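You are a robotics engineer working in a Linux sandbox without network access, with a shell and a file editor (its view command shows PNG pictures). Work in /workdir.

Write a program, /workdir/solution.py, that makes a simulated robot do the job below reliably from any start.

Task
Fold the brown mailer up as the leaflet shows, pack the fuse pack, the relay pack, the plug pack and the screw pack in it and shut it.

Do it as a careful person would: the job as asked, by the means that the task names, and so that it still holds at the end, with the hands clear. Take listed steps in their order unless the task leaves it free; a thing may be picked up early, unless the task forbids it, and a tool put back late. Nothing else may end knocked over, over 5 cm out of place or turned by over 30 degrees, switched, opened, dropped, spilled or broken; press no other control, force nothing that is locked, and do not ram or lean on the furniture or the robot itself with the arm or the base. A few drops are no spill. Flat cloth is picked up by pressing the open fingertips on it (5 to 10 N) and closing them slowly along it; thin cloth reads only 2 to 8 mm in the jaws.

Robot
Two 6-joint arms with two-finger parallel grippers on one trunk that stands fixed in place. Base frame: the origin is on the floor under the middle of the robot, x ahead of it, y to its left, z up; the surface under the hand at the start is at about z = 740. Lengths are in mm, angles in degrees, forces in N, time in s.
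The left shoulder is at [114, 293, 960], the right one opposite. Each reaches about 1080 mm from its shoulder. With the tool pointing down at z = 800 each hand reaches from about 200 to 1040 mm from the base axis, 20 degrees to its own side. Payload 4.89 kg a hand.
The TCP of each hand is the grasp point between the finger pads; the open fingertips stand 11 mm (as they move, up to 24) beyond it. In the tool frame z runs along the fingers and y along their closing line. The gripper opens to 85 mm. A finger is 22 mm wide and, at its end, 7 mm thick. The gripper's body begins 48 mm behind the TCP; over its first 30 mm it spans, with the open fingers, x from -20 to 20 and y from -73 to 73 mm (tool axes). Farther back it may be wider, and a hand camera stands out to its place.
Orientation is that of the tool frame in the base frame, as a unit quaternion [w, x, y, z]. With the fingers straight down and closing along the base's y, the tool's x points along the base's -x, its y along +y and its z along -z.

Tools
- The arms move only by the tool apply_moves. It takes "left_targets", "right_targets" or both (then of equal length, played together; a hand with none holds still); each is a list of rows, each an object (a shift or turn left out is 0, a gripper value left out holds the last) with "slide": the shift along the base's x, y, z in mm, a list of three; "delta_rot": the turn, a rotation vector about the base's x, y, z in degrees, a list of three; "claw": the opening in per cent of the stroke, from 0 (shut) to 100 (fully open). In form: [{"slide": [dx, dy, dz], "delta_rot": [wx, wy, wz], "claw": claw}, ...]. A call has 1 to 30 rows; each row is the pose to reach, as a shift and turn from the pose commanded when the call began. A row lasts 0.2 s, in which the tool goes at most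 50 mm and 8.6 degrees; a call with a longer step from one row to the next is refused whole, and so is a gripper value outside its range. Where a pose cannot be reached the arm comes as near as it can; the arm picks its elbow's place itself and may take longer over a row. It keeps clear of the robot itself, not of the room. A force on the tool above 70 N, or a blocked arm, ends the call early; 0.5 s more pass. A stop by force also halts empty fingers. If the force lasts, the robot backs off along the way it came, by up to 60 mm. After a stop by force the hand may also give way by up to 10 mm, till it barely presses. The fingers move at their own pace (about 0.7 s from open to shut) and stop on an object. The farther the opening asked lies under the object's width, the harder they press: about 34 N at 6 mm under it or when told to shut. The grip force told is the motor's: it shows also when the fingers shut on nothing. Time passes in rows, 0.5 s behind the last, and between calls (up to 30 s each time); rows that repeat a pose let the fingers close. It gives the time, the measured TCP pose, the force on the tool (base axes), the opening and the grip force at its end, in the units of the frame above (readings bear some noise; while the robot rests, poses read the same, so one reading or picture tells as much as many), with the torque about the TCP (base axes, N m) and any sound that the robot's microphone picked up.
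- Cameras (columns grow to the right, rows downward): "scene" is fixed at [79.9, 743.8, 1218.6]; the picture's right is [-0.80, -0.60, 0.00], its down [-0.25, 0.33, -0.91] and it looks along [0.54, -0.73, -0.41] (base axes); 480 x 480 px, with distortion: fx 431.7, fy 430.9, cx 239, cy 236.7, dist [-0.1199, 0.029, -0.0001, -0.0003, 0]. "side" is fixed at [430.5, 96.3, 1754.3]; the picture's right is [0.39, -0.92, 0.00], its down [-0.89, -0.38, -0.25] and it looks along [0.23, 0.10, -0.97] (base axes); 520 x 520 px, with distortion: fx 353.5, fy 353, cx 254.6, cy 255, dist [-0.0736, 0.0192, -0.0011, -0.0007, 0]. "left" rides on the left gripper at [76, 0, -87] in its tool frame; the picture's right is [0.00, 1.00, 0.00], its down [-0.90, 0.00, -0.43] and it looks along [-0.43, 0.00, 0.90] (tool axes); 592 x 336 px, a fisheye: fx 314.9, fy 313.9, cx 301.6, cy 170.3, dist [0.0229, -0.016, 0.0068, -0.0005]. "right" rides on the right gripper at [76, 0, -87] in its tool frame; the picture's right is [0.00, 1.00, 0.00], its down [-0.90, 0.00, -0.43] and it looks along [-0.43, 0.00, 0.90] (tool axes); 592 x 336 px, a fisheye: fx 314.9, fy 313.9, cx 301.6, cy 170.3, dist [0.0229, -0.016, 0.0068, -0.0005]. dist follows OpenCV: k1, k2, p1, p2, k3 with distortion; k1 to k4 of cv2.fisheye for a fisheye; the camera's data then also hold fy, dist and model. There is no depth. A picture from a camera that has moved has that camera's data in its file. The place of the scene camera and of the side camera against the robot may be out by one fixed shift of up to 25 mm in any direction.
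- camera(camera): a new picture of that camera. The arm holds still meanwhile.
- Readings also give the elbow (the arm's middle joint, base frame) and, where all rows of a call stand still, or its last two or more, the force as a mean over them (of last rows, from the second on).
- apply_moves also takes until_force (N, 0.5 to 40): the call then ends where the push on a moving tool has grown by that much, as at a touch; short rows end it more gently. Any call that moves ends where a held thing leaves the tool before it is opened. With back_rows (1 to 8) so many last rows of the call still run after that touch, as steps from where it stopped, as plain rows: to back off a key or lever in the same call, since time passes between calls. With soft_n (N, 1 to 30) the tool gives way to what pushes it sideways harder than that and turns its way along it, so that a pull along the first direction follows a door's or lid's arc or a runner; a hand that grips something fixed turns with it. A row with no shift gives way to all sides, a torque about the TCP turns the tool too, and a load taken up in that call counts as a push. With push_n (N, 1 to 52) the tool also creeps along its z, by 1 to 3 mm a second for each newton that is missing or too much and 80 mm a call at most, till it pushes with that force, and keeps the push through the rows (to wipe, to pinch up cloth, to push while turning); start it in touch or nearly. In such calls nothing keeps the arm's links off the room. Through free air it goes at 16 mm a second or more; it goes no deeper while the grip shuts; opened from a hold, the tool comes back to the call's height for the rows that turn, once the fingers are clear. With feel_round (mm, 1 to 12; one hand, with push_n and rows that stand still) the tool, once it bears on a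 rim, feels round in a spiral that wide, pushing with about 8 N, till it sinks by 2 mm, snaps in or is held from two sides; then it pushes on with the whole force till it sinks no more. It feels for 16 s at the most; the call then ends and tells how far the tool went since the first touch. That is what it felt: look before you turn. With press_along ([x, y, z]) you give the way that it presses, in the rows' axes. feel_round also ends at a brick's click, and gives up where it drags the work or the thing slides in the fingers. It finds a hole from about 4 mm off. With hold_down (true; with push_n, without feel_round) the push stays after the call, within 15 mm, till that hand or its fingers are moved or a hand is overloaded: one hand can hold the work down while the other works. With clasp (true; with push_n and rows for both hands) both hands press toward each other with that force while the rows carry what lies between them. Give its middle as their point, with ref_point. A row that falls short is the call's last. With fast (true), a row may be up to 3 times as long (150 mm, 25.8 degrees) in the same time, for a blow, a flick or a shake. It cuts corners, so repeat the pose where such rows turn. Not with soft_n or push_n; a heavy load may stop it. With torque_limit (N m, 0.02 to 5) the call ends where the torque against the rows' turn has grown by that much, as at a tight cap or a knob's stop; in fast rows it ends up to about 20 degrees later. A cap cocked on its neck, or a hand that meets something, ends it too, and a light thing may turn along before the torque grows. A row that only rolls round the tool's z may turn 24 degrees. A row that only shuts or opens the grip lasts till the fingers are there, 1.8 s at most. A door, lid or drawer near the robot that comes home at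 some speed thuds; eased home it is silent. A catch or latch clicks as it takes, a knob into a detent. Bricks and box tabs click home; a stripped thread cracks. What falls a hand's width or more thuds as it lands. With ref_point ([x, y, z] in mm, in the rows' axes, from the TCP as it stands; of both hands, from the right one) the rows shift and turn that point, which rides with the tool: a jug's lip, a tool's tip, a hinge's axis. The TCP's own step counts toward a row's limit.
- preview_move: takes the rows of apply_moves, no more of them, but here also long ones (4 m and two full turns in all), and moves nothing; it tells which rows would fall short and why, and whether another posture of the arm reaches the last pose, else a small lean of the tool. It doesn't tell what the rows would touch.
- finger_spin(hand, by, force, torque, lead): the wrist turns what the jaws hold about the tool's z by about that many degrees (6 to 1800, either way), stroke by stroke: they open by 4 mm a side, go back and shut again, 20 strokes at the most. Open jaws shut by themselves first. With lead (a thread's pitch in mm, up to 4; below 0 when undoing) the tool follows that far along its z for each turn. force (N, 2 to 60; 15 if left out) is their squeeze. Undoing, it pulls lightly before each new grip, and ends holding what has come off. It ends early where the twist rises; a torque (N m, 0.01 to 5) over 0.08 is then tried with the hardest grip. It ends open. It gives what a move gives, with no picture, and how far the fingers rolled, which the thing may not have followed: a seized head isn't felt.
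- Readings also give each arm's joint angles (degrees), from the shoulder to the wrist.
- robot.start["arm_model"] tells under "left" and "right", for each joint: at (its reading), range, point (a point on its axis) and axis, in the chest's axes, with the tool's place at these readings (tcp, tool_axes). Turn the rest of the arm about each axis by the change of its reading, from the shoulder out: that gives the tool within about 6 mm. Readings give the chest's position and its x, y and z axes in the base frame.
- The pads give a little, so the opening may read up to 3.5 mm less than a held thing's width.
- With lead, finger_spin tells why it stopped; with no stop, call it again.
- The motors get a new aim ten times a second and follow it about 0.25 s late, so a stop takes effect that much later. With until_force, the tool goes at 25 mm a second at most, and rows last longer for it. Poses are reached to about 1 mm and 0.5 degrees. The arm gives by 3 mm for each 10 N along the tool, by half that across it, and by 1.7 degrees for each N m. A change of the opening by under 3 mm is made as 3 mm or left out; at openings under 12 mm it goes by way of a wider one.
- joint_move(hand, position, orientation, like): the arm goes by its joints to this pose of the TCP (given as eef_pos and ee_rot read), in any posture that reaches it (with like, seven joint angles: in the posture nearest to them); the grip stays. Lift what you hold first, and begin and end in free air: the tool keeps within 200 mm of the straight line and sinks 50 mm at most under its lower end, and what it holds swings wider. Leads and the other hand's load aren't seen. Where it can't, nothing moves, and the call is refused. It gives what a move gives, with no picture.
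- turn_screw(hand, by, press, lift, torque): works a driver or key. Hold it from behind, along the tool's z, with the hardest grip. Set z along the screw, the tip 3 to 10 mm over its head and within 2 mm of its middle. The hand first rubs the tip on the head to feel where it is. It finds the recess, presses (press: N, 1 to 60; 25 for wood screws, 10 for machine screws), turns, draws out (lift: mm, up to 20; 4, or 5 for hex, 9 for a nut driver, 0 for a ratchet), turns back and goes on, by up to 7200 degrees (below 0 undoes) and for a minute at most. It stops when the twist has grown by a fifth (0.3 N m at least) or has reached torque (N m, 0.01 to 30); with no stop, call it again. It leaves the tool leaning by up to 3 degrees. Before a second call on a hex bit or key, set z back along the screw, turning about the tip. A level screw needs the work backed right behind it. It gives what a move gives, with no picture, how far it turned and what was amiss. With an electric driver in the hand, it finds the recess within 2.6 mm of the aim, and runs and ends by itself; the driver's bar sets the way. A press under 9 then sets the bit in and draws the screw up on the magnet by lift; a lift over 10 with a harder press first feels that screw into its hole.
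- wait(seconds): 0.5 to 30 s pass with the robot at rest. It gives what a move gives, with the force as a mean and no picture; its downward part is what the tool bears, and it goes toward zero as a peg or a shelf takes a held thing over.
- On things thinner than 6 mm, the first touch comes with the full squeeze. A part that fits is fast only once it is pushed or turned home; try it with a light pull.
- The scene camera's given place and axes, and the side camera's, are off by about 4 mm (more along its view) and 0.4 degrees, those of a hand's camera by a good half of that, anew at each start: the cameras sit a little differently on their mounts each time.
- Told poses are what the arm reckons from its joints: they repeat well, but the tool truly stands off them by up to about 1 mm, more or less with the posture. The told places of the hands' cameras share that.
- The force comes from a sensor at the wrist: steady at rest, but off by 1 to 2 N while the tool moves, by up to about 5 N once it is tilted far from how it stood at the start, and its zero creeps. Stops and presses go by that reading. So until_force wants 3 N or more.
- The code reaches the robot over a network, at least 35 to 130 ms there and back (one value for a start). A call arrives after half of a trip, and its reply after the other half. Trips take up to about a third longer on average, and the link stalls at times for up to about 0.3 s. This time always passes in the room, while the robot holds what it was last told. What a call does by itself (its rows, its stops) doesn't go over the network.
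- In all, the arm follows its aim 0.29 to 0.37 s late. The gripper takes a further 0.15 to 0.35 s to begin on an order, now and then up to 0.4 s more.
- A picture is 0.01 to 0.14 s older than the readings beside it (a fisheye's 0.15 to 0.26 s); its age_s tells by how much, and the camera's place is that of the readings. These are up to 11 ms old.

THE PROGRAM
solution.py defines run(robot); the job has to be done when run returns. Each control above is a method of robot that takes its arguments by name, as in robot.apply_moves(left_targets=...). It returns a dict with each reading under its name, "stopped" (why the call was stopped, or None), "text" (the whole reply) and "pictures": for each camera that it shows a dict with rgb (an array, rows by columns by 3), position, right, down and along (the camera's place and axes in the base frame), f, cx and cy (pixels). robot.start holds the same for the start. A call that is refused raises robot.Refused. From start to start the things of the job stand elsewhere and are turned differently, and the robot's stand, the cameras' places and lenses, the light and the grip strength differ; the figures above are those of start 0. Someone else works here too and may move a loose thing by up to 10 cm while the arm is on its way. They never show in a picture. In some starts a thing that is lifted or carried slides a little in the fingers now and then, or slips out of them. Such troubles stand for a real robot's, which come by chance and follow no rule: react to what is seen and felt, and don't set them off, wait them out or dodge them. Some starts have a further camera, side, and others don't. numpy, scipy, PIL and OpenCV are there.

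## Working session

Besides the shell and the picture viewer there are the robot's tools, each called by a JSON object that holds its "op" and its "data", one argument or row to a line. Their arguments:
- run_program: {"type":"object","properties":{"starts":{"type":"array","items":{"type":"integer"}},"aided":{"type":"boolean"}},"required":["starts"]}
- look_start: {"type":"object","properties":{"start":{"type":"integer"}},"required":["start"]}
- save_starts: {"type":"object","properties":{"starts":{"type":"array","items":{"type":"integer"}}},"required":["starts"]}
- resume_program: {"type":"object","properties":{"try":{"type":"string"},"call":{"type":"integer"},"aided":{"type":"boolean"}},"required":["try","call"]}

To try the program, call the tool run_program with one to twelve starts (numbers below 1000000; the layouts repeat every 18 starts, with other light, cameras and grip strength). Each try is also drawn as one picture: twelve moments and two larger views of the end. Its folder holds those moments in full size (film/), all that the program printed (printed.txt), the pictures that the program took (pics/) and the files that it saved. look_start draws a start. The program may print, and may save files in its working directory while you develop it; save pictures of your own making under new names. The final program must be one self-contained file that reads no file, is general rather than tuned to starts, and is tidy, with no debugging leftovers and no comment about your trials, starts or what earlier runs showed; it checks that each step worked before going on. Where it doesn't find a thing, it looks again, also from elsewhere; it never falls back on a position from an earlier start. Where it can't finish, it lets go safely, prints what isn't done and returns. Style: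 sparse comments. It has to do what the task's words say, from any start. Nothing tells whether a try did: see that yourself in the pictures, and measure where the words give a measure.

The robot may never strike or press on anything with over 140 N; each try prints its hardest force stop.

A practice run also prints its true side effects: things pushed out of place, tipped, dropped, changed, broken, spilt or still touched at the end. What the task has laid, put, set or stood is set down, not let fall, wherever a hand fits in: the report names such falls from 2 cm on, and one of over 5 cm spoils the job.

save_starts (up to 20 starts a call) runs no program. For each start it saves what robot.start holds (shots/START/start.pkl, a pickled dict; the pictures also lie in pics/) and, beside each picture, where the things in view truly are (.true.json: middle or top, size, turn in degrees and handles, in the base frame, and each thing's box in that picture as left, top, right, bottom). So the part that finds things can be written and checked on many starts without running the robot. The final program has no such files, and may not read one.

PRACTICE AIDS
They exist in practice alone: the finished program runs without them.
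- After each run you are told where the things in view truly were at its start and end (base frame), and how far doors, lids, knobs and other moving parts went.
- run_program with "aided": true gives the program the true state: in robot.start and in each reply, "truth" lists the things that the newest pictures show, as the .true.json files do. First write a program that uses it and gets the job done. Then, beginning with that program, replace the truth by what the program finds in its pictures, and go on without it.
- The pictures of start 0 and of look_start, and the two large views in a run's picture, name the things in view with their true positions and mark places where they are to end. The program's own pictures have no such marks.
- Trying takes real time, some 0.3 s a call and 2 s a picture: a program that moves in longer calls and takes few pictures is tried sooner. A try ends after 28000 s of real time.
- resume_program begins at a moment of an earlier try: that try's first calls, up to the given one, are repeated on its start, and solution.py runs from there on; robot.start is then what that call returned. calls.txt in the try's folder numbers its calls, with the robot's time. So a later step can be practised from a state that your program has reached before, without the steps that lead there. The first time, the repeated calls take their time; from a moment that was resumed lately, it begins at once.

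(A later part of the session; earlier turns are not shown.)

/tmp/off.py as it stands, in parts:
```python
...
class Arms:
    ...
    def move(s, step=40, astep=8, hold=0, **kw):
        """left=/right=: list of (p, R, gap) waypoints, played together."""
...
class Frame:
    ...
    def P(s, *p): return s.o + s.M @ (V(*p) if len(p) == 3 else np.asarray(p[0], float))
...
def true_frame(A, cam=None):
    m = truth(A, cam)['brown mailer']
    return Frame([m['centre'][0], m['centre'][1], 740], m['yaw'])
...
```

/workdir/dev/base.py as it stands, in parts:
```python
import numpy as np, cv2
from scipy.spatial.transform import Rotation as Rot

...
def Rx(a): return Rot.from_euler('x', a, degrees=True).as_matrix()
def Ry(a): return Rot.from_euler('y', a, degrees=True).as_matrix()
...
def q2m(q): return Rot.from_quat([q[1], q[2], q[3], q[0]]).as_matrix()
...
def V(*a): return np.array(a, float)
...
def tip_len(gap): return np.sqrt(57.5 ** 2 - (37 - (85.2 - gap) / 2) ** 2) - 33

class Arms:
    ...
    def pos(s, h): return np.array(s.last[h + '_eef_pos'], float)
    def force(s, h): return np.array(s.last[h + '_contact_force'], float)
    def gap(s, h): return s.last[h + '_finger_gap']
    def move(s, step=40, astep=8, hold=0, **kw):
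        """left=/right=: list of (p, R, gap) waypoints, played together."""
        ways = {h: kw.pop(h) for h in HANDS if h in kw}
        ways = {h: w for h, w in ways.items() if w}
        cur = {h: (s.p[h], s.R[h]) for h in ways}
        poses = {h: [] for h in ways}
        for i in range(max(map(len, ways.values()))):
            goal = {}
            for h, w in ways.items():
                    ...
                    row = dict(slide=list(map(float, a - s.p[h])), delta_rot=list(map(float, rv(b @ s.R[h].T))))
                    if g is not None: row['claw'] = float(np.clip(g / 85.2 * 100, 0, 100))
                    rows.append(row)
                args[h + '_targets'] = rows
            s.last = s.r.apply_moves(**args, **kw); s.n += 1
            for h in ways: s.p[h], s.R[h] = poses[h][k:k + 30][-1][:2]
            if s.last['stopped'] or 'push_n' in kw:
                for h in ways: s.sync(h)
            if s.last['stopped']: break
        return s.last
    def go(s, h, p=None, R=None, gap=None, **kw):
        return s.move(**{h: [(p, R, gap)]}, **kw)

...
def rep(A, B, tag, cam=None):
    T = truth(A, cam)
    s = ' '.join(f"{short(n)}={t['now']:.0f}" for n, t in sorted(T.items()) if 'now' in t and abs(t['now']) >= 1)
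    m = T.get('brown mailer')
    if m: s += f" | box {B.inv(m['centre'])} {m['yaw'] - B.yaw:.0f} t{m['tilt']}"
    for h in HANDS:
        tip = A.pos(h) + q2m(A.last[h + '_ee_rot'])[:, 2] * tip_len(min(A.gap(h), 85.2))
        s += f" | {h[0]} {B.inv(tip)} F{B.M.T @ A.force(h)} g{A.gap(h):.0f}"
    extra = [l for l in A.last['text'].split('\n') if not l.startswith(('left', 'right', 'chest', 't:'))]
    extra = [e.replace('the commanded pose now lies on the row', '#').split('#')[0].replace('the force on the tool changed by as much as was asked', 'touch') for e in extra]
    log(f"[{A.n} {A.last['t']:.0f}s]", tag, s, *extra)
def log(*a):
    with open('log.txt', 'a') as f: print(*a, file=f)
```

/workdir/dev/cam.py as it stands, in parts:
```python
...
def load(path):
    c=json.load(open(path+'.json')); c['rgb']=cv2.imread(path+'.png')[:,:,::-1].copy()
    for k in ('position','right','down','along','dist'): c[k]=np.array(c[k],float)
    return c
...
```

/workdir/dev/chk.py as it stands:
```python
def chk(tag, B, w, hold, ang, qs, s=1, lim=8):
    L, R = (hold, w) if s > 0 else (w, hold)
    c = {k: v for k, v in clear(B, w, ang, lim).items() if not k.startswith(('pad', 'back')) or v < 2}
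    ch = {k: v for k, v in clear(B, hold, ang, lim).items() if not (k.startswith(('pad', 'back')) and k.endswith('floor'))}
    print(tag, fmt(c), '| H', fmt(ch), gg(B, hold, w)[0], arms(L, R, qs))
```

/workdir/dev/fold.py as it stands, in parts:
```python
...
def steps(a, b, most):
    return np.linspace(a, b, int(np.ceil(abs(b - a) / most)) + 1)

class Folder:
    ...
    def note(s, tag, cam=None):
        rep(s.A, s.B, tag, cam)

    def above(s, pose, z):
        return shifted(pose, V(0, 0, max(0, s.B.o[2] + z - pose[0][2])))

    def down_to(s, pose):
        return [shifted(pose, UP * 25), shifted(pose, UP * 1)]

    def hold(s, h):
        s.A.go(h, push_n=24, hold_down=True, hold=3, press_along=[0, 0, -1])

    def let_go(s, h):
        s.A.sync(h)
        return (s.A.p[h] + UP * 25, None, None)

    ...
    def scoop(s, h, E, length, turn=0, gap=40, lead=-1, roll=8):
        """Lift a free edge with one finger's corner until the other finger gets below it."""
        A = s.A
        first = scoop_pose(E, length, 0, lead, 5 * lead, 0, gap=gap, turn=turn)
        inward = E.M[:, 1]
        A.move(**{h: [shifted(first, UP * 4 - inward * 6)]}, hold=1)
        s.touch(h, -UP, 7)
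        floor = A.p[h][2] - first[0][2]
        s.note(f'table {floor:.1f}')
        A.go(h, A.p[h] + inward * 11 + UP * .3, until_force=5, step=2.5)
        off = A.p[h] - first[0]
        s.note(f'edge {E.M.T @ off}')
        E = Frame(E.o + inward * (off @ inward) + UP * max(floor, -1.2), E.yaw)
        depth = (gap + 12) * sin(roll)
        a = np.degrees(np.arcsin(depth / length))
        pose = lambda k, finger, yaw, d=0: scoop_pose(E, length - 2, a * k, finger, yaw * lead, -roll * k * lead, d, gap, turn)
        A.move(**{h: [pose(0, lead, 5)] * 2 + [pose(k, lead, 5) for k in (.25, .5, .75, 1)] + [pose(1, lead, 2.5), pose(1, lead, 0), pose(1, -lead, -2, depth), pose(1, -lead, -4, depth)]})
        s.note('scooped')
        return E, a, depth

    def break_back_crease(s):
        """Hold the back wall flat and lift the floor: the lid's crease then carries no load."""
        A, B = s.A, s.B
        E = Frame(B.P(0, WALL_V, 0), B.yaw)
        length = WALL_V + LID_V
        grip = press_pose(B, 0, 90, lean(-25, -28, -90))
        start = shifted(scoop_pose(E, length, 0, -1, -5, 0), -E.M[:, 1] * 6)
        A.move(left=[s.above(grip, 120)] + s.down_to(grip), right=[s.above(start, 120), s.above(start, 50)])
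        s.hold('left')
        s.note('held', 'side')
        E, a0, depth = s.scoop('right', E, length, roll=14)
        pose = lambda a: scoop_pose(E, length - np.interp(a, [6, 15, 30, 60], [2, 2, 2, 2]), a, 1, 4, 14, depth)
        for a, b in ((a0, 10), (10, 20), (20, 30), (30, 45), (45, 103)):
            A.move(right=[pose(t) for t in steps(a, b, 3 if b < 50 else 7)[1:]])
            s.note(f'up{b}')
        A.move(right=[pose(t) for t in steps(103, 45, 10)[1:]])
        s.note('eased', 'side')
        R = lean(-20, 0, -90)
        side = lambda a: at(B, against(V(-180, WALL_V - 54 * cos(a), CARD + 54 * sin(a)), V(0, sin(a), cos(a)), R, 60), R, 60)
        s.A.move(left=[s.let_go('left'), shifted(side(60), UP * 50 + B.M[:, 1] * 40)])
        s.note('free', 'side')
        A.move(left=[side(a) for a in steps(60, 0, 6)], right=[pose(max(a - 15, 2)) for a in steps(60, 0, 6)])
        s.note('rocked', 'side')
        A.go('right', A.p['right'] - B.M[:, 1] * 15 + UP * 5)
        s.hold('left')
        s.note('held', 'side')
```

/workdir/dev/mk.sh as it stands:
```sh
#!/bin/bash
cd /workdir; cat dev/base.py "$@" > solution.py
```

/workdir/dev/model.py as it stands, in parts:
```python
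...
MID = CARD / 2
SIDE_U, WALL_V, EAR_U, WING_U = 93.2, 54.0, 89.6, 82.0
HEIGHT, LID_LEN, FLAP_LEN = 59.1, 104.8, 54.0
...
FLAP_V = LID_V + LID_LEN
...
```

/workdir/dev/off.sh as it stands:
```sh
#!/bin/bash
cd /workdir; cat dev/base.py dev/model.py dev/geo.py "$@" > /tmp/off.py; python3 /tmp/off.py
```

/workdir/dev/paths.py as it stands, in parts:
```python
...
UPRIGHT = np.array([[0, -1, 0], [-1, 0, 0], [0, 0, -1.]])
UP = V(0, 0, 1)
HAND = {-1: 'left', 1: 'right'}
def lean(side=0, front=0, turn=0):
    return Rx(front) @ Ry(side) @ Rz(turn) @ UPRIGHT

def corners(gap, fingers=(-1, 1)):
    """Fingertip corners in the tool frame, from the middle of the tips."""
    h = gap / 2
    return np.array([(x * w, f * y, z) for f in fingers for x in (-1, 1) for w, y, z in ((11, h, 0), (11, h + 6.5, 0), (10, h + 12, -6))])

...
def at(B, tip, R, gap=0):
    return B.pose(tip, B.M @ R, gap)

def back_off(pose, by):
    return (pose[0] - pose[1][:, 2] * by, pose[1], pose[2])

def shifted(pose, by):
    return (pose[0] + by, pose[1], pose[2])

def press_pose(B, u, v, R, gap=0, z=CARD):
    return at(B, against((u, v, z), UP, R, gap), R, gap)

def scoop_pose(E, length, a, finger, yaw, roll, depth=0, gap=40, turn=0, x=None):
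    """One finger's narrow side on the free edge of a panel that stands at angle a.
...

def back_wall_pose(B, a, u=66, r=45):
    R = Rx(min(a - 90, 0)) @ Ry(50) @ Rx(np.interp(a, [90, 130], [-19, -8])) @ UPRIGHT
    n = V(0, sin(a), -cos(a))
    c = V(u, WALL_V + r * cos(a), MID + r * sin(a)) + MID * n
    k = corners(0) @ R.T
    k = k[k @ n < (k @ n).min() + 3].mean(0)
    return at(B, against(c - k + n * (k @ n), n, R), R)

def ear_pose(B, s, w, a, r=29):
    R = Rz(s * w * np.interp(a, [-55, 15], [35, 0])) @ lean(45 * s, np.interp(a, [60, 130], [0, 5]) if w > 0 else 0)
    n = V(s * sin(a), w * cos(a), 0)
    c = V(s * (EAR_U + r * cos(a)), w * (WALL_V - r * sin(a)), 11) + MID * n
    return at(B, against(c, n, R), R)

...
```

{"op": "run_program", "data": {
  "starts": [3],
  "aided": true
}}

```text
start 3: the program ran to its end; ended at 42 s after 27 calls; force stops 0; side effects: sk box left inner is still touched; picture: runs/014_start3/film.png
truly, at the start (base frame, mm): brown mailer middle [625.0, -15.0, 741.0], turned -94.0 degrees; fuse pack middle [843.0, 255.0, 748.0], turned -179.0 degrees; brown mailer inside top [629.0, -15.0, 743.0], turned -94.0 degrees; relay pack middle [616.0, 426.0, 748.0], turned -138.0 degrees; plug pack middle [555.0, -277.0, 748.0], turned 125.0 degrees; screw pack middle [650.0, -330.0, 748.0], turned -116.0 degrees; brown mailer right inner wall middle [613.0, -203.0, 741.0], turned to 0.0 degrees (shut 90.0, open 0.0); brown mailer right wall top middle [615.0, -170.0, 741.0], turned to 0.0 degrees (shut 90.0, open 0.0); brown mailer right back ear middle [700.0, -133.0, 741.0], turned to 0.0 degrees (shut 90.0, open 0.0); brown mailer right outer wall middle [617.0, -138.0, 741.0], turned to -0.0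 degrees (shut 90.0, open 0.0); brown mailer left inner wall middle [637.0, 173.0, 741.0], turned to 0.0 degrees (shut 90.0, open 0.0); brown mailer right lid wing middle [784.0, -129.0, 741.0], turned to 0.0 degrees (shut 90.0, open 0.0); brown mailer left wall top middle [635.0, 141.0, 741.0], turned to 0.0 degrees (shut 90.0, open 0.0); brown mailer right front ear middle [536.0, -123.0, 741.0], turned to -0.0 degrees (shut 90.0, open 0.0); brown mailer left outer wall middle [633.0, 108.0, 741.0], turned to -0.0 degrees (shut 90.0, open 0.0); brown mailer left front ear middle [550.0, 104.0, 741.0], turned to -0.0 degrees (shut 90.0, open 0.0)
truly, at the end (base frame, mm): brown mailer middle [626.0, 11.0, 742.0], turned -91.0 degrees; fuse pack middle [843.0, 255.0, 748.0], turned -179.0 degrees; brown mailer inside top [630.0, 11.0, 743.0], turned -91.0 degrees; relay pack middle [616.0, 426.0, 748.0], turned -138.0 degrees; plug pack middle [555.0, -277.0, 748.0], turned 125.0 degrees; screw pack middle [650.0, -330.0, 748.0], turned -116.0 degrees; brown mailer left inner wall middle [629.0, 199.0, 741.0], turned to 0.4 degrees (shut 90.0, open 0.0); brown mailer left wall top middle [629.0, 167.0, 741.0], turned to -0.2 degrees (shut 90.0, open 0.0); brown mailer front wall middle [543.0, 12.0, 742.0], turned to 1.3 degrees (shut 90.0, open 0.0); brown mailer left outer wall middle [628.0, 134.0, 742.0], turned to -0.1 degrees (shut 90.0, open 0.0); brown mailer left back ear middle [703.0, 123.0, 760.0], turned to 0.4 degrees (shut 90.0, open 0.0); brown mailer left front ear middle [546.0, 126.0, 742.0], turned to 0.0 degrees (shut 90.0, open 0.0); brown mailer right front ear middle [542.0, -101.0, 742.0], turned to 0.1 degrees (shut 90.0, open 0.0); brown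 mailer left lid wing middle [767.0, 112.0, 814.0], turned to 0.3 degrees (shut 90.0, open 0.0); brown mailer right outer wall middle [624.0, -112.0, 742.0], turned to 0.5 degrees (shut 90.0, open 0.0); brown mailer back wall middle [703.0, 10.0, 761.0], turned to 40.3 degrees (shut 90.0, open 0.0)
truly, parts that move: brown mailer right inner wall turns from 90 (shut) to 0 (open) degrees: 0 at the start, 0 to 0 on the way, 0 at the end; brown mailer right wall top turns from 90 (shut) to 0 (open) degrees: 0 at the start, 0 to 0 on the way, 0 at the end; brown mailer right back ear turns from 90 (shut) to 0 (open) degrees: 0 at the start, 0 to 0.1 on the way, 0.1 at the end; brown mailer right outer wall turns from 90 (shut) to 0 (open) degrees: -0 at the start, -0 to 0.9 on the way, 0.5 at the end; brown mailer left inner wall turns from 90 (shut) to 0 (open) degrees: 0 at the start, 0 to 0.4 on the way, 0.4 at the end; brown mailer right lid wing turns from 90 (shut) to 0 (open) degrees: 0 at the start, 0 to 0.2 on the way, 0.2 at the end; brown mailer left wall top turns from 90 (shut) to 0 (open) degrees: 0 at the start, -0.2 to 0.1 on the way, -0.2 at the end; brown mailer right front ear turns from 90 (shut) to 0 (open) degrees: -0 at the start, -0 to 0.1 on the way, 0.1 at the end
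```

```bash
cd /workdir; dev/L
```

```text
/workdir/runs/014_start3
[2 4s] pressed  | box [0. 0. 2.] 0 t0 | l [-94.8  60.6   3.3] F[ 0.5 -2.4  6.5] g0 | r [94.  60.   3.1] F[ 0.4 -2.1  7.1] g0
[3 6s] turned  | box [-6.1  0.6  1. ] 18 t0 | l [-112.     5.9    3. ] F[0.1 2.1 5.1] g0 | r [53.1 99.3  2.9] F[ 3.6 -1.7  8.8] g0
[4 8s] slid  | box [-25.9  -2.8   1. ] 2 t0 | l [-132.6   40.5    2.9] F[ 1.6 -3.8  7. ] g0 | r [56.  55.8  3. ] F[0.5 3.1 6.5] g0
[624.  11. 740.] -92.0
[9 15s] held  | box [0. 0. 2.] 0 t0 | l [-0.2 90.1  6.6] F[-0.3 -6.6 24.4] g0 | r [  -1.4 -132.6   27.7] F[ 0.1 -0.1  0.4] g40
[11 18s] table -0.6  | box [0. 0. 2.] 0 t0 | l [-0.2 90.2  6.6] F[ 0.1 -6.3 24.4] g0 | r [  -1.4 -133.6   -0.6] F[ 0.  -0.1  0.1] g40 stopped in row 3 (right hand): touch; 
[12 19s] edge [-0.1  0.4  0. ]  | box [-0.  1.  2.] 0 t0 | l [-0.1 91.1  6.8] F[ 0.6 -3.3 24. ] g0 | r [  -1.2 -125.9    0. ] F[-0.1 -0.7 -0.3] g40 stopped in row 5 (right hand): touch; 
[13 22s] scooped B=4 | box [-0.  1.  5.] 0 t4 | l [-0.1 91.2  6.8] F[ 0.6 -2.8 23.9] g0 | r [  -0.6 -124.6    5.4] F[ 1.6 -4.7  0.3] g40
[14 23s] up10 B=8 F=3 | box [-0.  1.  9.] 0 t8 | l [-0.1 91.2  6.8] F[ 0.2 -2.4 23.7] g0 | r [  -0.7 -122.9   21.2] F[ 2.3 -4.4 -0.2] g40
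[15 25s] up20 B=17 F=6 | box [-0.1  3.  17. ] 0 t17 | l [-0.1 91.4  6.9] F[ 0.1 -2.1 23.6] g0 | r [  -1.1 -115.9   48.7] F[ 1.6 -5.8  0.3] g40
[16 26s] up30 B=27 F=6 | box [-0.2  7.  26. ] 0 t27 | l [-0.2 91.5  7. ] F[ 0.3 -2.  23.6] g0 | r [  -0.8 -104.    75.7] F[ 1.3 -6.2  1.2] g40
[17 28s] up45 B=42 F=6 LOW=1 | box [-0.5 15.  38. ] 0 t42 | l [-0.3 91.9  6.6] F[ 0.5 -1.  23.3] g0 | r [ -1.3 -77.6 110.6] F[ 0.7 -5.3  2.5] g40
[18 31s] up103 B=99 F=12 LOW=2 | box [-0.2 64.  55. ] 0 t99 | l [-0.3 92.   6.5] F[ 1.3  0.8 22.7] g0 | r [  1.5  73.6 154.6] F[-0.2 -4.4 -0.8] g40
[20 33s] eased B=46 F=1 LOW=1 | box [-0.6 18.  41. ] 0 t47 | l [-0.3 92.   6.6] F[ 0.6 -0.8 23. ] g0 | r [ -1.2 -76.4 109.7] F[-0.2 -0.2  0.4] g40
[22 35s] free F=1 LOW=1 | box [-0.6 18.  40. ] 0 t44 | l [-179.8   96.   106.9] F[ 0.9 -0.7 -0.7] g60 | r [ -1.5 -76.1 109.7] F[ 0.  -0.4 -0.4] g40
[24 39s] rocked F=1 | box [-0.1  2.   2. ] 1 t0 | l [-179.7   -1.4    5.8] F[ 3.2 -1.7 21.8] g62 | r [   1.  -122.8    3.9] F[ 6.2 -0.3 14.1] g41
[27 42s] held B=40 F=1 | box [-0.1  2.   2. ] 1 t0 | l [-179.7   -1.3    5.7] F[ 3.7 -2.2 24.3] g62 | r [  -1.2 -138.3    4.8] F[-0.3  2.   3. ] g40
```

```bash
cd /workdir; cat >> dev/fold.py <<'E'

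    def set_back_wall(s):
        A, B = s.A, s.B
        E = Frame(B.P(0, WALL_V, 0), B.yaw + 180)
        length = FLAP_V + FLAP_LEN - WALL_V
        pose = lambda a, give=2: scoop_pose(E, length - give, a, -1, 0, -25, 18, 0, 180, x=-20)
        start = pose(38, -25)
        A.move(right=[(A.p['right'] + UP * 60, None, 0), at(B, (190, 30, 150), lean(25)), at(B, (170, 240, 150), lean(25)), start])
        s.note('behind', 'side')
        A.move(right=[pose(a) for a in steps(40, 138, 8)])
        s.note('lid over', 'side')
        entry = back_wall_pose(B, 60)
        A.move(right=[pose(a) for a in steps(138, 62, 10)[1:]] + [at(B, (190, 190, 170), lean(40)), back_off(entry, 110), back_off(entry, 30), entry])
        s.note('entry', 'side')
        for a, b in ((60, 120), (120, 145), (145, 160)):
            A.move(right=[back_wall_pose(B, t) for t in steps(a, b, 8 if b < 150 else 5)[1:]])
            s.note(f'back {b}', 'side')
        A.move(right=[back_wall_pose(B, t) for t in steps(160, 72, 12)[1:]] + [back_off(back_wall_pose(B, 72), 110)])
        s.note('back done', 'side')

    def set_front_wall(s):
        A, B = s.A, s.B
        E = Frame(B.P(0, -WALL_V, 0), B.yaw)
        grip = press_pose(B, -5, 22, lean(-25, 5))
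        start = shifted(scoop_pose(E, HEIGHT, 0, -1, -5, 0), -E.M[:, 1] * 6)
        A.move(left=[s.let_go('left'), at(B, (-170, 0, 90), lean(-25, 5)), s.above(grip, 70)] + s.down_to(grip),
               right=[at(B, (220, 60, 120), lean(40)), at(B, (200, -120, 120), lean(20), 40), s.above(start, 70), s.above(start, 50)])
        s.hold('left')
        s.note('held', 'side')
        E, a0, depth = s.scoop('right', E, HEIGHT, roll=8)
        def pose(a):
            k = np.interp(a, [40, 95], [0, 1])
            return scoop_pose(E, HEIGHT - np.interp(a, [50, 90], [2.5, 0]), a, 1, 4 * (1 - k), 8 + 18 * k, depth + 3 * k, 40 * (1 - k), x=26)
        for a, b in ((a0, 40), (40, 95), (95, 145), (145, 162)):
            A.move(right=[pose(t) for t in steps(a, b, 5)[1:]])
            s.note(f'front {b}', 'side')
        A.move(right=[pose(t) for t in steps(162, 90, 12)[1:]] + [shifted(pose(90), -E.M[:, 1] * 15)])
        s.note('front done', 'side')
E
cat > dev/e3.py <<'E'
def run(robot):
    J = Folder(robot); A = J.A; J.B = B = true_frame(A, 'side')
    J.set_back_wall()
    J.B = true_frame(A)
    J.set_front_wall()
E
dev/mk.sh dev/model.py dev/paths.py dev/fold.py dev/e3.py
```

```text
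(no output)
```

{"op": "resume_program", "data": {
  "try": "014_start3",
  "call": 27,
  "aided": true
}}

```text
start 3: the program ran to its end; ended at 91 s after 32 calls; force stops 0; side effects: sk box left inner is still touched; picture: runs/015_start3/film.png
truly, at the start (base frame, mm): brown mailer middle [625.0, -15.0, 741.0], turned -94.0 degrees; fuse pack middle [843.0, 255.0, 748.0], turned -179.0 degrees; brown mailer inside top [629.0, -15.0, 743.0], turned -94.0 degrees; relay pack middle [616.0, 426.0, 748.0], turned -138.0 degrees; plug pack middle [555.0, -277.0, 748.0], turned 125.0 degrees; screw pack middle [650.0, -330.0, 748.0], turned -116.0 degrees; brown mailer right inner wall middle [613.0, -203.0, 741.0], turned to 0.0 degrees (shut 90.0, open 0.0); brown mailer right wall top middle [615.0, -170.0, 741.0], turned to 0.0 degrees (shut 90.0, open 0.0); brown mailer right back ear middle [700.0, -133.0, 741.0], turned to 0.0 degrees (shut 90.0, open 0.0); brown mailer right outer wall middle [617.0, -138.0, 741.0], turned to -0.0 degrees (shut 90.0, open 0.0); brown mailer left inner wall middle [637.0, 173.0, 741.0], turned to 0.0 degrees (shut 90.0, open 0.0); brown mailer right lid wing middle [784.0, -129.0, 741.0], turned to 0.0 degrees (shut 90.0, open 0.0); brown mailer left wall top middle [635.0, 141.0, 741.0], turned to 0.0 degrees (shut 90.0, open 0.0); brown mailer right front ear middle [536.0, -123.0, 741.0], turned to -0.0 degrees (shut 90.0, open 0.0); brown mailer left outer wall middle [633.0, 108.0, 741.0], turned to -0.0 degrees (shut 90.0, open 0.0); brown mailer left front ear middle [550.0, 104.0, 741.0], turned to -0.0 degrees (shut 90.0, open 0.0)
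truly, at the end (base frame, mm): brown mailer middle [624.0, 11.0, 742.0], turned -92.0 degrees; fuse pack middle [843.0, 255.0, 748.0], turned -179.0 degrees; brown mailer inside top [628.0, 11.0, 743.0], turned -92.0 degrees; relay pack middle [616.0, 426.0, 748.0], turned -138.0 degrees; plug pack middle [555.0, -277.0, 748.0], turned 125.0 degrees; screw pack middle [650.0, -330.0, 748.0], turned -116.0 degrees; brown mailer left inner wall middle [629.0, 199.0, 741.0], turned to 0.5 degrees (shut 90.0, open 0.0); brown mailer left wall top middle [628.0, 167.0, 741.0], turned to -0.5 degrees (shut 90.0, open 0.0); brown mailer left outer wall middle [627.0, 134.0, 741.0], turned to -0.0 degrees (shut 90.0, open 0.0); brown mailer front wall middle [541.0, 13.0, 742.0], turned to 1.2 degrees (shut 90.0, open 0.0); brown mailer left back ear middle [689.0, 123.0, 769.0], turned to -0.6 degrees (shut 90.0, open 0.0); brown mailer left front ear middle [545.0, 127.0, 742.0], turned to 0.5 degrees (shut 90.0, open 0.0); brown mailer right front ear middle [539.0, -100.0, 742.0], turned to 0.0 degrees (shut 90.0, open 0.0); brown mailer left lid wing middle [709.0, 112.0, 850.0], turned to 0.3 degrees (shut 90.0, open 0.0); brown mailer right outer wall middle [621.0, -112.0, 742.0], turned to 0.0 degrees (shut 90.0, open 0.0); brown mailer back wall middle [686.0, 10.0, 770.0], turned to 74.9 degrees (shut 90.0, open 0.0)
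truly, parts that move: brown mailer right inner wall turns from 90 (shut) to 0 (open) degrees: 0 at the start, 0 to 0 on the way, -0 at the end; brown mailer right wall top turns from 90 (shut) to 0 (open) degrees: 0 at the start, 0 to 0 on the way, 0 at the end; brown mailer right back ear turns from 90 (shut) to 0 (open) degrees: 0 at the start, -9.9 to 0.1 on the way, -0.6 at the end; brown mailer right outer wall turns from 90 (shut) to 0 (open) degrees: -0 at the start, -0 to 0.9 on the way, 0 at the end; brown mailer left inner wall turns from 90 (shut) to 0 (open) degrees: 0 at the start, 0 to 0.7 on the way, 0.5 at the end; brown mailer right lid wing turns from 90 (shut) to 0 (open) degrees: 0 at the start, 0 to 0.2 on the way, 0.2 at the end; brown mailer left wall top turns from 90 (shut) to 0 (open) degrees: 0 at the start, -0.6 to 0.1 on the way, -0.5 at the end; brown mailer right front ear turns from 90 (shut) to 0 (open) degrees: -0 at the start, -0 to 0.1 on the way, 0 at the end
```

```bash
cd /workdir; dev/L
```

```text
/workdir/runs/015_start3
[3 47s] behind  | box [0. 0. 2.] 0 t0 | l [-179.6   -0.     5.7] F[ 3.1 -2.6 22.8] g62 | r [  7.1 256.4 134.1] F[-0.6  0.1 -0.3] g0
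[5 50s] lid over F=1 lid=8 tuck=1 | box [0. 0. 2.] 0 t0 | l [-179.6    0.2    5.7] F[ 3.3 -2.6 24.4] g62 | r [ 15.1 -81.6 136. ] F[-0.1  0.9  0.2] g0
[7 56s] entry B=62 lid=1 | box [0. 0. 2.] 0 t0 | l [-179.7    0.     5.7] F[ 3.7 -2.2 24.9] g62 | r [61.9 84.4 31.1] F[1.7 0.3 2. ] g0
[9 58s] back 120 B=116 | box [ 0. -2.  2.] -1 t1 | l [-179.8   -0.1    5.7] F[ 2.9 -3.4 24.6] g62 | r [61.1 44.9 42.1] F[0.8 3.3 0.7] g0
[11 60s] back 145 B=137 LBE=-2 RBE=-2 | box [ 0. -2.  1.] -1 t0 | l [-179.8   -0.2    5.7] F[ 2.6 -3.6 24.6] g62 | r [57.6 29.5 34.8] F[0.9 5.  4.7] g0
[13 62s] back 160 B=142 LBE=-10 RBE=-10 | box [ 0. -2.  1.] -1 t0 | l [-179.8   -0.3    5.7] F[ 3.  -3.2 24.4] g62 | r [57.4 26.  30.9] F[ 2.6  7.5 20.4] g0
[15 66s] back done  | box [ 0. -2.  2.] -1 t0 | l [-179.9   -0.1    5.7] F[ 2.8 -3.  24.5] g62 | r [140.9 132.4  88.4] F[ 1.9 -0.2  1.5] g0
[18 69s] held  | box [0. 0. 2.] 0 t0 | l [-179.8   -1.2    5.7] F[ 2.6 -4.5 23.5] g62 | r [211.5  67.5 115.1] F[-0.2 -0.   0.6] g0
[20 74s] table -0.4 B=75 F=1 | box [0. 0. 2.] 0 t0 | l [-179.7   -1.3    5.6] F[ 0.4 -5.3 24.3] g62 | r [  -0.5 -133.1   -0.4] F[-0.2 -0.1  0.1] g40 stopped in row 3 (right hand): touch; 
[21 75s] edge [ 0.8 -3.6 -0.1] B=75 F=1 | box [0. 0. 2.] 0 t0 | l [-179.7   -1.4    5.6] F[ 0.5 -5.2 24. ] g62 | r [  -0.4 -129.9   -0.1] F[-0.3 -0.3  0.2] g40 stopped in row 4 (right hand): touch; 
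[22 78s] scooped B=75 F=1 | box [0. 0. 2.] 0 t0 | l [-179.7   -1.3    5.6] F[ 0.6 -5.4 24.5] g62 | r [  -0.3 -126.6    3.2] F[-0.4 -0.3 -0.2] g40
[24 80s] front 40 B=75 F=1 | box [0. 0. 2.] 0 t0 | l [-179.7   -1.4    5.6] F[ 0.8 -5.2 24.2] g62 | r [  -0.2 -114.2   32.3] F[-0.1 -0.3  0. ] g40
[26 83s] front 95 B=75 F=1 | box [0. 0. 2.] 0 t0 | l [-179.7   -1.3    5.6] F[ 0.3 -5.4 24.3] g62 | r [ 20.  -65.   51.3] F[-0.2 -0.3  0.4] g0
[28 86s] front 145 B=75 F=1 | box [0. 0. 2.] 0 t0 | l [-179.7   -1.2    5.6] F[ 0.2 -5.1 24.4] g62 | r [ 19.7 -28.6  32.4] F[-0.6 -0.6  0.4] g0
[30 88s] front 162 B=75 F=1 | box [0. 0. 2.] 0 t0 | l [-179.7   -1.3    5.6] F[ 0.7 -5.4 24.3] g62 | r [ 20.1 -22.   19.6] F[-0.1 -0.  -0.2] g0
[32 91s] front done B=75 F=1 | box [0. 0. 2.] 0 t0 | l [-179.7   -1.3    5.6] F[ 0.6 -5.  24.2] g62 | r [ 14.3 -84.3  52.5] F[-0.2  0.2  0.3] g4
```

```bash
cd /workdir; cat runs/015_start3/calls.txt | sed -n '40,50p'; cat runs/015_start3/printed.txt | head; ls runs/015_start3/film
```

```text
40 61.5 s camera
41 65.7 s apply_moves
42 65.8 s camera
43 67.4 s apply_moves
44 69.2 s apply_moves
45 69.3 s camera
46 72.2 s apply_moves
47 73.7 s apply_moves
48 75.1 s apply_moves
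49 77.9 s apply_moves
50 80.0 s apply_moves
00_0s.png
01_6s.png
02_19s.png
03_25s.png
04_31s.png
05_39s.png
06_56s.png
07_61s.png
08_67s.png
09_74s.png
10_86s.png
11_91s.png
```

View /workdir/runs/015_start3/film.png

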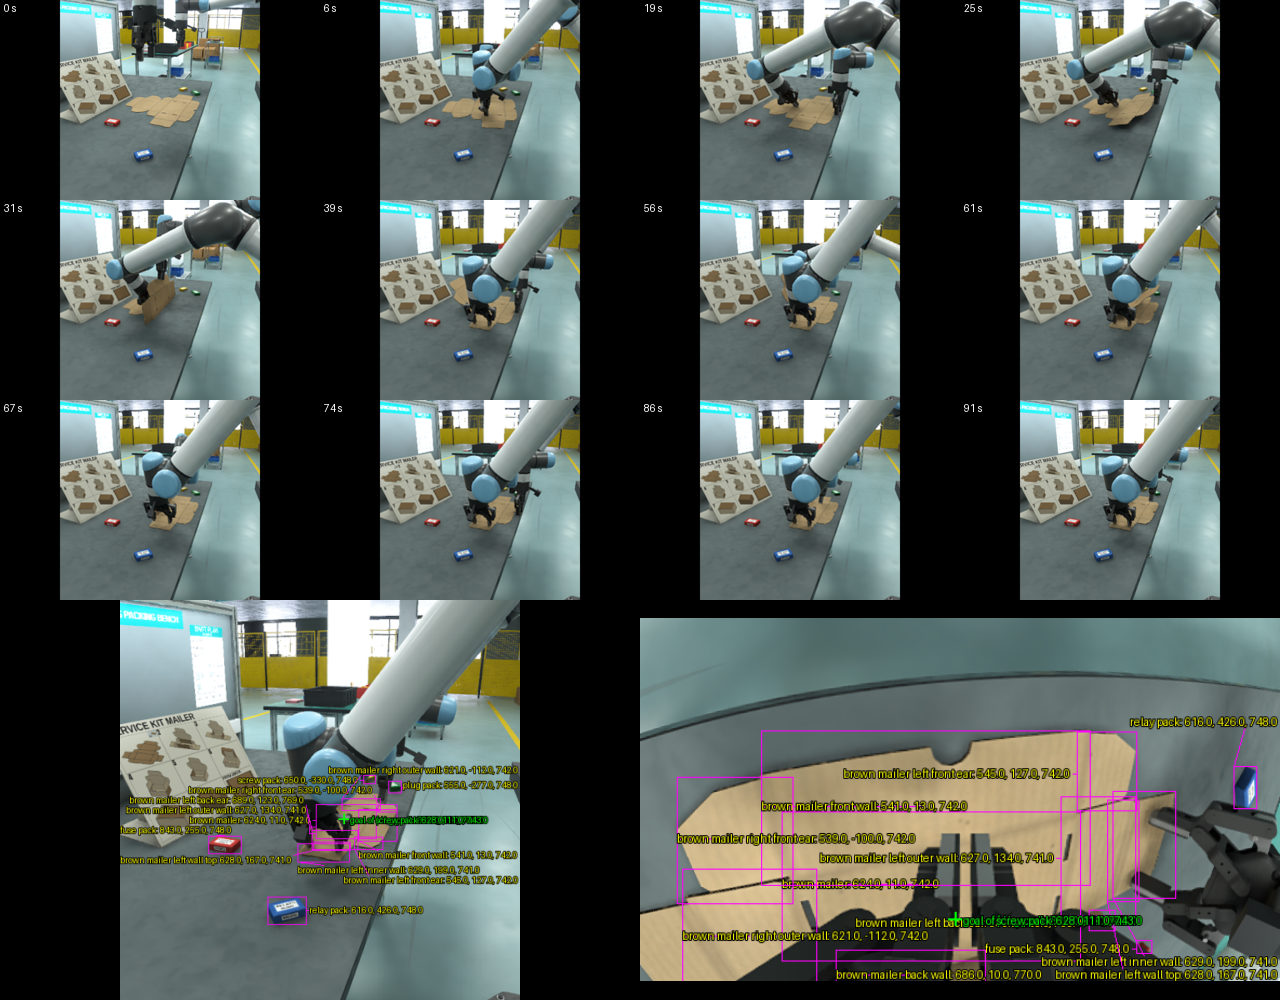

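```bash
cd /workdir; python3 - <<'E'
s=open('dev/base.py').read()
s=s.replace("            if s.last['stopped']: break\n","            if s.last['stopped'] and 'until_force' not in kw: log('STOP', s.n, s.last['stopped'])\n            if s.last['stopped']: break\n")
open('dev/base.py','w').write(s)
s=open('dev/paths.py').read()
s=s.replace('''def back_wall_pose(B, a, u=66, r=45):
    R = Rx(min(a - 90, 0)) @ Ry(50) @ Rx(np.interp(a, [90, 130], [-19, -8])) @ UPRIGHT
''','''def back_wall_pose(B, a, r=47):
    k = np.interp(a, [100, 135], [0, 1])
    u = 66 - 36 * k
    R = Rx(min(a - 90, 0)) @ Ry(50 - 45 * k) @ Rx(np.interp(a, [90, 115, 150], [-19, -24, -5])) @ UPRIGHT
''')
open('dev/paths.py','w').write(s)
s=open('dev/fold.py').read()
s=s.replace("return (s.A.p[h] + UP * 25, None, None)","return (s.A.p[h] + UP * 25, None, s.A.gap(h) + 5 if s.A.gap(h) > 5 else None)")
a=s.index("        A.go(h, A.p[h] + inward * 11"); b=s.index("        depth = (gap")
s=s[:a]+'''        rest = A.force(h) @ inward
        rise = UP * (max(floor, -1.2) + .4)
        for give in (2.2, 4, 6, 8):
            A.move(**{h: [shifted(first, rise + inward * give)]}, step=5, hold=2)
            push = rest - A.force(h) @ inward
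            if push > 2.5: break
        s.note(f'edge {give} {push:.1f}')
        E = Frame(E.o + inward * (give - push / 2.7) + rise, E.yaw)
'''+s[b:]
s=s.replace("pose(max(a - 15, 2))","pose(max(a - 15, a0 + 1))")
s=s.replace("[pose(0, lead, 5)] * 2 + [pose(k","[pose(0, lead, 5)] + [pose(k")
open('dev/fold.py','w').write(s)
E
cat > dev/o2.py <<'E'
B = Frame([600, -60, 740], -90); qs={}
H = press_pose(B, -180, 0, lean(-20, 0, -90), 60)
for a in (100, 110, 120, 130, 140, 150, 160):
    e = -max(0, (a - 138) * 3.2)
    chk(f'back{a}', B, back_wall_pose(B, a), H, dict(back=max(a, 66), bearL=e, bearR=e), qs,lim=12)
E
dev/off.sh dev/paths.py dev/chk.py dev/o2.py | cut -d'|' -f1
dev/mk.sh dev/model.py dev/paths.py dev/fold.py dev/e3.py
```

```text
back100 pad-:back=0 pad+:back=1 link-:wingR=10 
back110 pad-:back=0 pad+:back=1 
back120 pad-:back=0 pad+:back=1 
back130 pad-:back=0 pad+:back=1 
back140 pad-:back=0 pad+:back=0 
back150 pad-:back=0 pad+:back=0 
back160 pad-:back=0 pad+:back=1 
```

{"op": "resume_program", "data": {
  "try": "014_start3",
  "call": 27,
  "aided": true
}}

```text
start 3: the program ran to its end; ended at 94 s after 32 calls; force stops 0; side effects: sk box is still touched; picture: runs/016_start3/film.png
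truly, at the start (base frame, mm): brown mailer middle [625.0, -15.0, 741.0], turned -94.0 degrees; fuse pack middle [843.0, 255.0, 748.0], turned -179.0 degrees; brown mailer inside top [629.0, -15.0, 743.0], turned -94.0 degrees; relay pack middle [616.0, 426.0, 748.0], turned -138.0 degrees; plug pack middle [555.0, -277.0, 748.0], turned 125.0 degrees; screw pack middle [650.0, -330.0, 748.0], turned -116.0 degrees; brown mailer right inner wall middle [613.0, -203.0, 741.0], turned to 0.0 degrees (shut 90.0, open 0.0); brown mailer right wall top middle [615.0, -170.0, 741.0], turned to 0.0 degrees (shut 90.0, open 0.0); brown mailer right back ear middle [700.0, -133.0, 741.0], turned to 0.0 degrees (shut 90.0, open 0.0); brown mailer right outer wall middle [617.0, -138.0, 741.0], turned to -0.0 degrees (shut 90.0, open 0.0); brown mailer left inner wall middle [637.0, 173.0, 741.0], turned to 0.0 degrees (shut 90.0, open 0.0); brown mailer right lid wing middle [784.0, -129.0, 741.0], turned to 0.0 degrees (shut 90.0, open 0.0); brown mailer left wall top middle [635.0, 141.0, 741.0], turned to 0.0 degrees (shut 90.0, open 0.0); brown mailer right front ear middle [536.0, -123.0, 741.0], turned to -0.0 degrees (shut 90.0, open 0.0); brown mailer left outer wall middle [633.0, 108.0, 741.0], turned to -0.0 degrees (shut 90.0, open 0.0); brown mailer left front ear middle [550.0, 104.0, 741.0], turned to -0.0 degrees (shut 90.0, open 0.0)
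truly, at the end (base frame, mm): brown mailer middle [626.0, 11.0, 741.0], turned -91.0 degrees; fuse pack middle [843.0, 255.0, 748.0], turned -179.0 degrees; brown mailer inside top [630.0, 11.0, 743.0], turned -91.0 degrees; relay pack middle [616.0, 426.0, 748.0], turned -138.0 degrees; plug pack middle [555.0, -277.0, 748.0], turned 125.0 degrees; screw pack middle [650.0, -330.0, 748.0], turned -116.0 degrees; brown mailer back wall middle [688.0, 10.0, 770.0], turned to 75.5 degrees (shut 90.0, open 0.0); brown mailer front wall middle [566.0, 12.0, 770.0], turned to 76.9 degrees (shut 90.0, open 0.0); brown mailer right front ear middle [556.0, -100.0, 767.0], turned to -20.3 degrees (shut 90.0, open 0.0); brown mailer lid middle [708.0, 9.0, 850.0], turned to 0.5 degrees (shut 90.0, open 0.0); brown mailer left back ear middle [691.0, 123.0, 768.0], turned to -2.7 degrees (shut 90.0, open 0.0); brown mailer left outer wall middle [629.0, 134.0, 742.0], turned to 0.1 degrees (shut 90.0, open 0.0); brown mailer left front ear middle [560.0, 124.0, 767.0], turned to -20.3 degrees (shut 90.0, open 0.0); brown mailer right back ear middle [686.0, -104.0, 768.0], turned to -2.7 degrees (shut 90.0, open 0.0); brown mailer left lid wing middle [710.0, 113.0, 850.0], turned to 0.3 degrees (shut 90.0, open 0.0); brown mailer right outer wall middle [624.0, -112.0, 742.0], turned to 0.0 degrees (shut 90.0, open 0.0)
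truly, parts that move: brown mailer right inner wall turns from 90 (shut) to 0 (open) degrees: 0 at the start, 0 to 0 on the way, 0 at the end; brown mailer right wall top turns from 90 (shut) to 0 (open) degrees: 0 at the start, 0 to 0 on the way, 0 at the end; brown mailer right back ear turns from 90 (shut) to 0 (open) degrees: 0 at the start, -12.8 to 0 on the way, -2.7 at the end; brown mailer right outer wall turns from 90 (shut) to 0 (open) degrees: -0 at the start, -0 to 0.5 on the way, 0 at the end; brown mailer left inner wall turns from 90 (shut) to 0 (open) degrees: 0 at the start, 0 to 0.6 on the way, 0.6 at the end; brown mailer right lid wing turns from 90 (shut) to 0 (open) degrees: 0 at the start, 0 to 0.2 on the way, 0.2 at the end; brown mailer left wall top turns from 90 (shut) to 0 (open) degrees: 0 at the start, -0.6 to 0 on the way, -0.6 at the end; brown mailer right front ear turns from 90 (shut) to 0 (open) degrees: -0 at the start, -36.9 to 0.1 on the way, -20.3 at the end
```

```bash
cd /workdir; dev/L | cut -c1-190 | tail -n +4
```

```text
[7 57s] entry B=62 lid=1 | box [0. 0. 2.] 0 t0 | l [-179.7    0.2    5.7] F[ 3.8 -2.6 24.7] g62 | r [62.1 86.4 31.9] F[ 1.6 -0.2  1.9] g0
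[9 60s] back 120 B=118 | box [0. 0. 2.] 0 t0 | l [-179.7    0.     5.7] F[ 3.5 -2.6 24.6] g62 | r [44.5 43.9 38.8] F[2.4 2.3 1.9] g0
[11 62s] back 145 B=138 LBE=-3 RBE=-3 | box [ 0. -1.  1.] 0 t0 | l [-179.9   -0.1    5.7] F[ 2.9 -2.9 24.3] g62 | r [30.6 30.  30.8] F[2.5 5.4 6.9] g0
[13 63s] back 160 B=144 LBE=-13 RBE=-13 | box [ 0. -2.  1.] 0 t0 | l [-179.9   -0.2    5.7] F[ 2.8 -3.  23.9] g62 | r [30.1 27.1 27.9] F[ 1.7  8.5 20.3] g0
[15 67s] back done LBE=-3 RBE=-3 | box [ 0. -2.  2.] -1 t0 | l [-180.    -0.     5.5] F[ 0.3 -3.9 24.6] g62 | r [141.7 133.3  90.6] F[1.3 0.  1.9] g0
[18 75s] held B=76 F=1 LBE=-3 RBE=-3 | box [0. 0. 1.] 1 t0 | l [-4.6 21.1  3.6] F[-0.8 -6.2 24. ] g0 | r [  -0.7 -131.9   26. ] F[-0.3 -0.2 -0.1] g40
[20 77s] table -0.4 B=76 F=1 LBE=-3 RBE=-3 | box [0. 0. 1.] 1 t0 | l [-4.5 21.2  3.6] F[-0.9 -5.6 24.2] g0 | r [  -1.5 -132.5   -0.4] F[ 0.2 -0.8  0.3] g40 stopped in row 3 (right hand): tou
[21 79s] edge 2.2 4.3 B=76 LBE=-3 RBE=-3 | box [-0.  1.  1.] 1 t0 | l [-4.5 21.5  3.6] F[-0.7 -4.8 23.8] g0 | r [  -0.5 -125.5   -0.4] F[-0.7 -5.1  0.1] g40
[22 82s] scooped B=76 F=6 LBE=-3 RBE=-3 | box [-0.  1.  1.] 0 t0 | l [-4.8 21.6  3.7] F[-0.5 -4.2 23.2] g0 | r [   1.  -124.     3.1] F[ 0.2 -5.6  0.4] g40
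[24 84s] front 40 B=76 F=35 LBE=-3 RBE=-3 | box [-0.1  2.   1. ] 1 t0 | l [-4.2 22.8  3.5] F[-0.2 -1.  22.6] g0 | r [   1.3 -112.9   31.6] F[ 1.9 -9.3  0.7] g40
[26 87s] front 95 B=76 F=93 LBE=-3 RBE=-3 | box [-0.1  2.   1. ] 1 t0 | l [-4.1 23.1  3.5] F[ 0.7 -0.7 22.8] g0 | r [ 20.3 -61.4  52.3] F[-1.9 -4.4  0.7] g0
STOP 27 stopped in row 5 (right hand): the held thing left the tool; the commanded pose is now the measured one
[28 89s] front 145 B=76 F=112 LBE=-3 RBE=-3 | box [-0.1  2.   1. ] 1 t0 | l [-4.1 23.2  3.5] F[ 0.7 -0.8 22.6] g0 | r [ 20.9 -45.   49.1] F[-0.6 -2.7  0.7] g0 stopped in row 5 (right hand): 
[30 90s] front 162 B=76 F=150 LBE=-3 LFE=-37 RBE=-3 RFE=-37 | box [-0.1  2.   1. ] 1 t0 | l [-4.  23.1  3.5] F[ 0.5  0.8 24.2] g0 | r [ 20.4 -19.9  27.8] F[  0.2 -11.6  17.6] g0
[32 93s] front done B=76 F=77 LBE=-3 LFE=-20 RBE=-3 RFE=-20 | box [-0.1  2.   1. ] 1 t0 | l [-4.  23.2  3.5] F[ 0.2 -0.5 24.9] g0 | r [ 14.5 -80.1  53. ] F[-0.2 -0.2 -0.1] g4
```

```bash
cd /workdir; python3 - <<'E'
s=open('dev/base.py').read()
s=s.replace("import numpy as np, cv2\n","import re\nimport numpy as np, cv2\n")
s=s.replace("def move(s, step=40, astep=8, hold=0, **kw):","def move(s, step=40, astep=8, hold=0, carrying=False, **kw):")
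s=s.replace("            if s.last['stopped']: break\n","""            if 'held thing left' in (s.last['stopped'] or '') and not carrying:
                row = k + int(re.search(r'row (\\d+)', s.last['stopped']).group(1)) - 1
                return s.move(step=50, astep=8.5, **{h: poses[h][row:] for h in ways}, **kw)
            if s.last['stopped']: break
""")
s=s.replace("    def gap(s, h)","    def rot(s, h): return q2m(s.last[h + '_ee_rot'])\n    def tips(s, h): return s.pos(h) + s.rot(h)[:, 2] * tip_len(min(s.gap(h), 85.2))\n    def gap(s, h)")
s=s.replace("""    log(f"[{A.n}""","""    s = s.replace('| box [0. 0. 2.] 0 t0 ', '').replace('| box [0. 0. 1.] 0 t0 ', '')
    log(f"[{A.n}""")
open('dev/base.py','w').write(s)
s=open('dev/fold.py').read()
s=s.replace("    def break_back_crease",'''    def reached(s, h, hinge, flat, upright):
        """The angle to which the fingertips, as measured, have pushed a panel."""
        A, B = s.A, s.B
        k = (A.tips(h) + corners(A.gap(h)) @ A.rot(h).T - B.P(hinge)) @ B.M
        x, y = k @ flat, k @ upright
        return np.degrees(np.arctan2(y, x) % (2 * np.pi) + np.arcsin(MID / np.hypot(x, y))).max()

    def overbend(s, h, pose, start, aim, goal, crease):
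        """Push on until the panel has got to `goal`: the arm gives under the load."""
        s.A.move(**{h: [pose(a) for a in steps(start, aim, 8)[1:]]}, hold=2)
        for _ in range(4):
            got = s.reached(h, *crease)
            s.note(f'aim {aim:.0f} got {got:.0f}', 'side')
            if got > goal - 2 or aim > goal + 28: break
            aim += max(3, .8 * (goal - got))
            s.A.move(**{h: [pose(aim)]}, hold=2)
        return aim, got

    def break_back_crease''')
a=s.index("        for a, b in ((60, 120)"); b=s.index("    def set_front_wall")
s=s[:a]+'''        pose = lambda a: back_wall_pose(B, a)
        aim, got = s.overbend('right', pose, 60, 168, 158, (V(0, WALL_V, MID), V(0, 1, 0), UP))
        A.move(right=[pose(a) for a in steps(aim, 76, 12)[1:]] + [back_off(pose(76), 110)])
        s.note('back done', 'side')

'''+s[b:]
a=s.index("        for a, b in ((a0, 40)")
s=s[:a]+'''        A.move(right=[pose(a) for a in steps(a0, 95, 5)[1:]])
        aim, got = s.overbend('right', pose, 95, 168, 158, (V(0, -WALL_V, MID), V(0, -1, 0), UP))
        A.move(right=[pose(t) for t in steps(aim, 90, 12)[1:]] + [shifted(pose(90), -E.M[:, 1] * 18)])
        s.note('front done', 'side')

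    def set_ears(s, side):
        A, B, h = s.A, s.B, HAND[side]
        for w in (-1, 1):
            pose = lambda a: ear_pose(B, side, w, a)
            entry = shifted(pose(-62), B.M @ V(0, 6 * w, 0))
            A.move(**{h: [back_off(entry, 90), entry]})
            s.note('entry', 'side')
            A.move(**{h: [pose(a) for a in steps(-62, 90, 12)]})
            s.note('ear 90', 'side')
            aim, got = s.overbend(h, pose, 90, 156, 152, (V(side * EAR_U, w * WALL_V, 0), V(side, 0, 0), V(0, -w, 0)))
            A.move(**{h: [pose(a) for a in steps(aim, 65, 15)[1:]] + [back_off(pose(65), 90)]})
            s.note('ear done', 'side')
'''
s=s.replace("np.interp(a, [50, 90], [2.5, 0])","np.interp(a, [15, 45, 90], [2, 1, 0])")
open('dev/fold.py','w').write(s)
E
cat > dev/e3.py <<'E'
def run(robot):
    J = Folder(robot); A = J.A; J.B = B = true_frame(A, 'side')
    J.set_back_wall()
    J.B = true_frame(A)
    J.set_front_wall()
    J.B = B = true_frame(A)
    A.move(right=[at(B, (40, -120, 110), lean(30))])
    J.set_ears(1)
E
dev/mk.sh dev/model.py dev/paths.py dev/fold.py dev/e3.py
```

```text
(no output)
```

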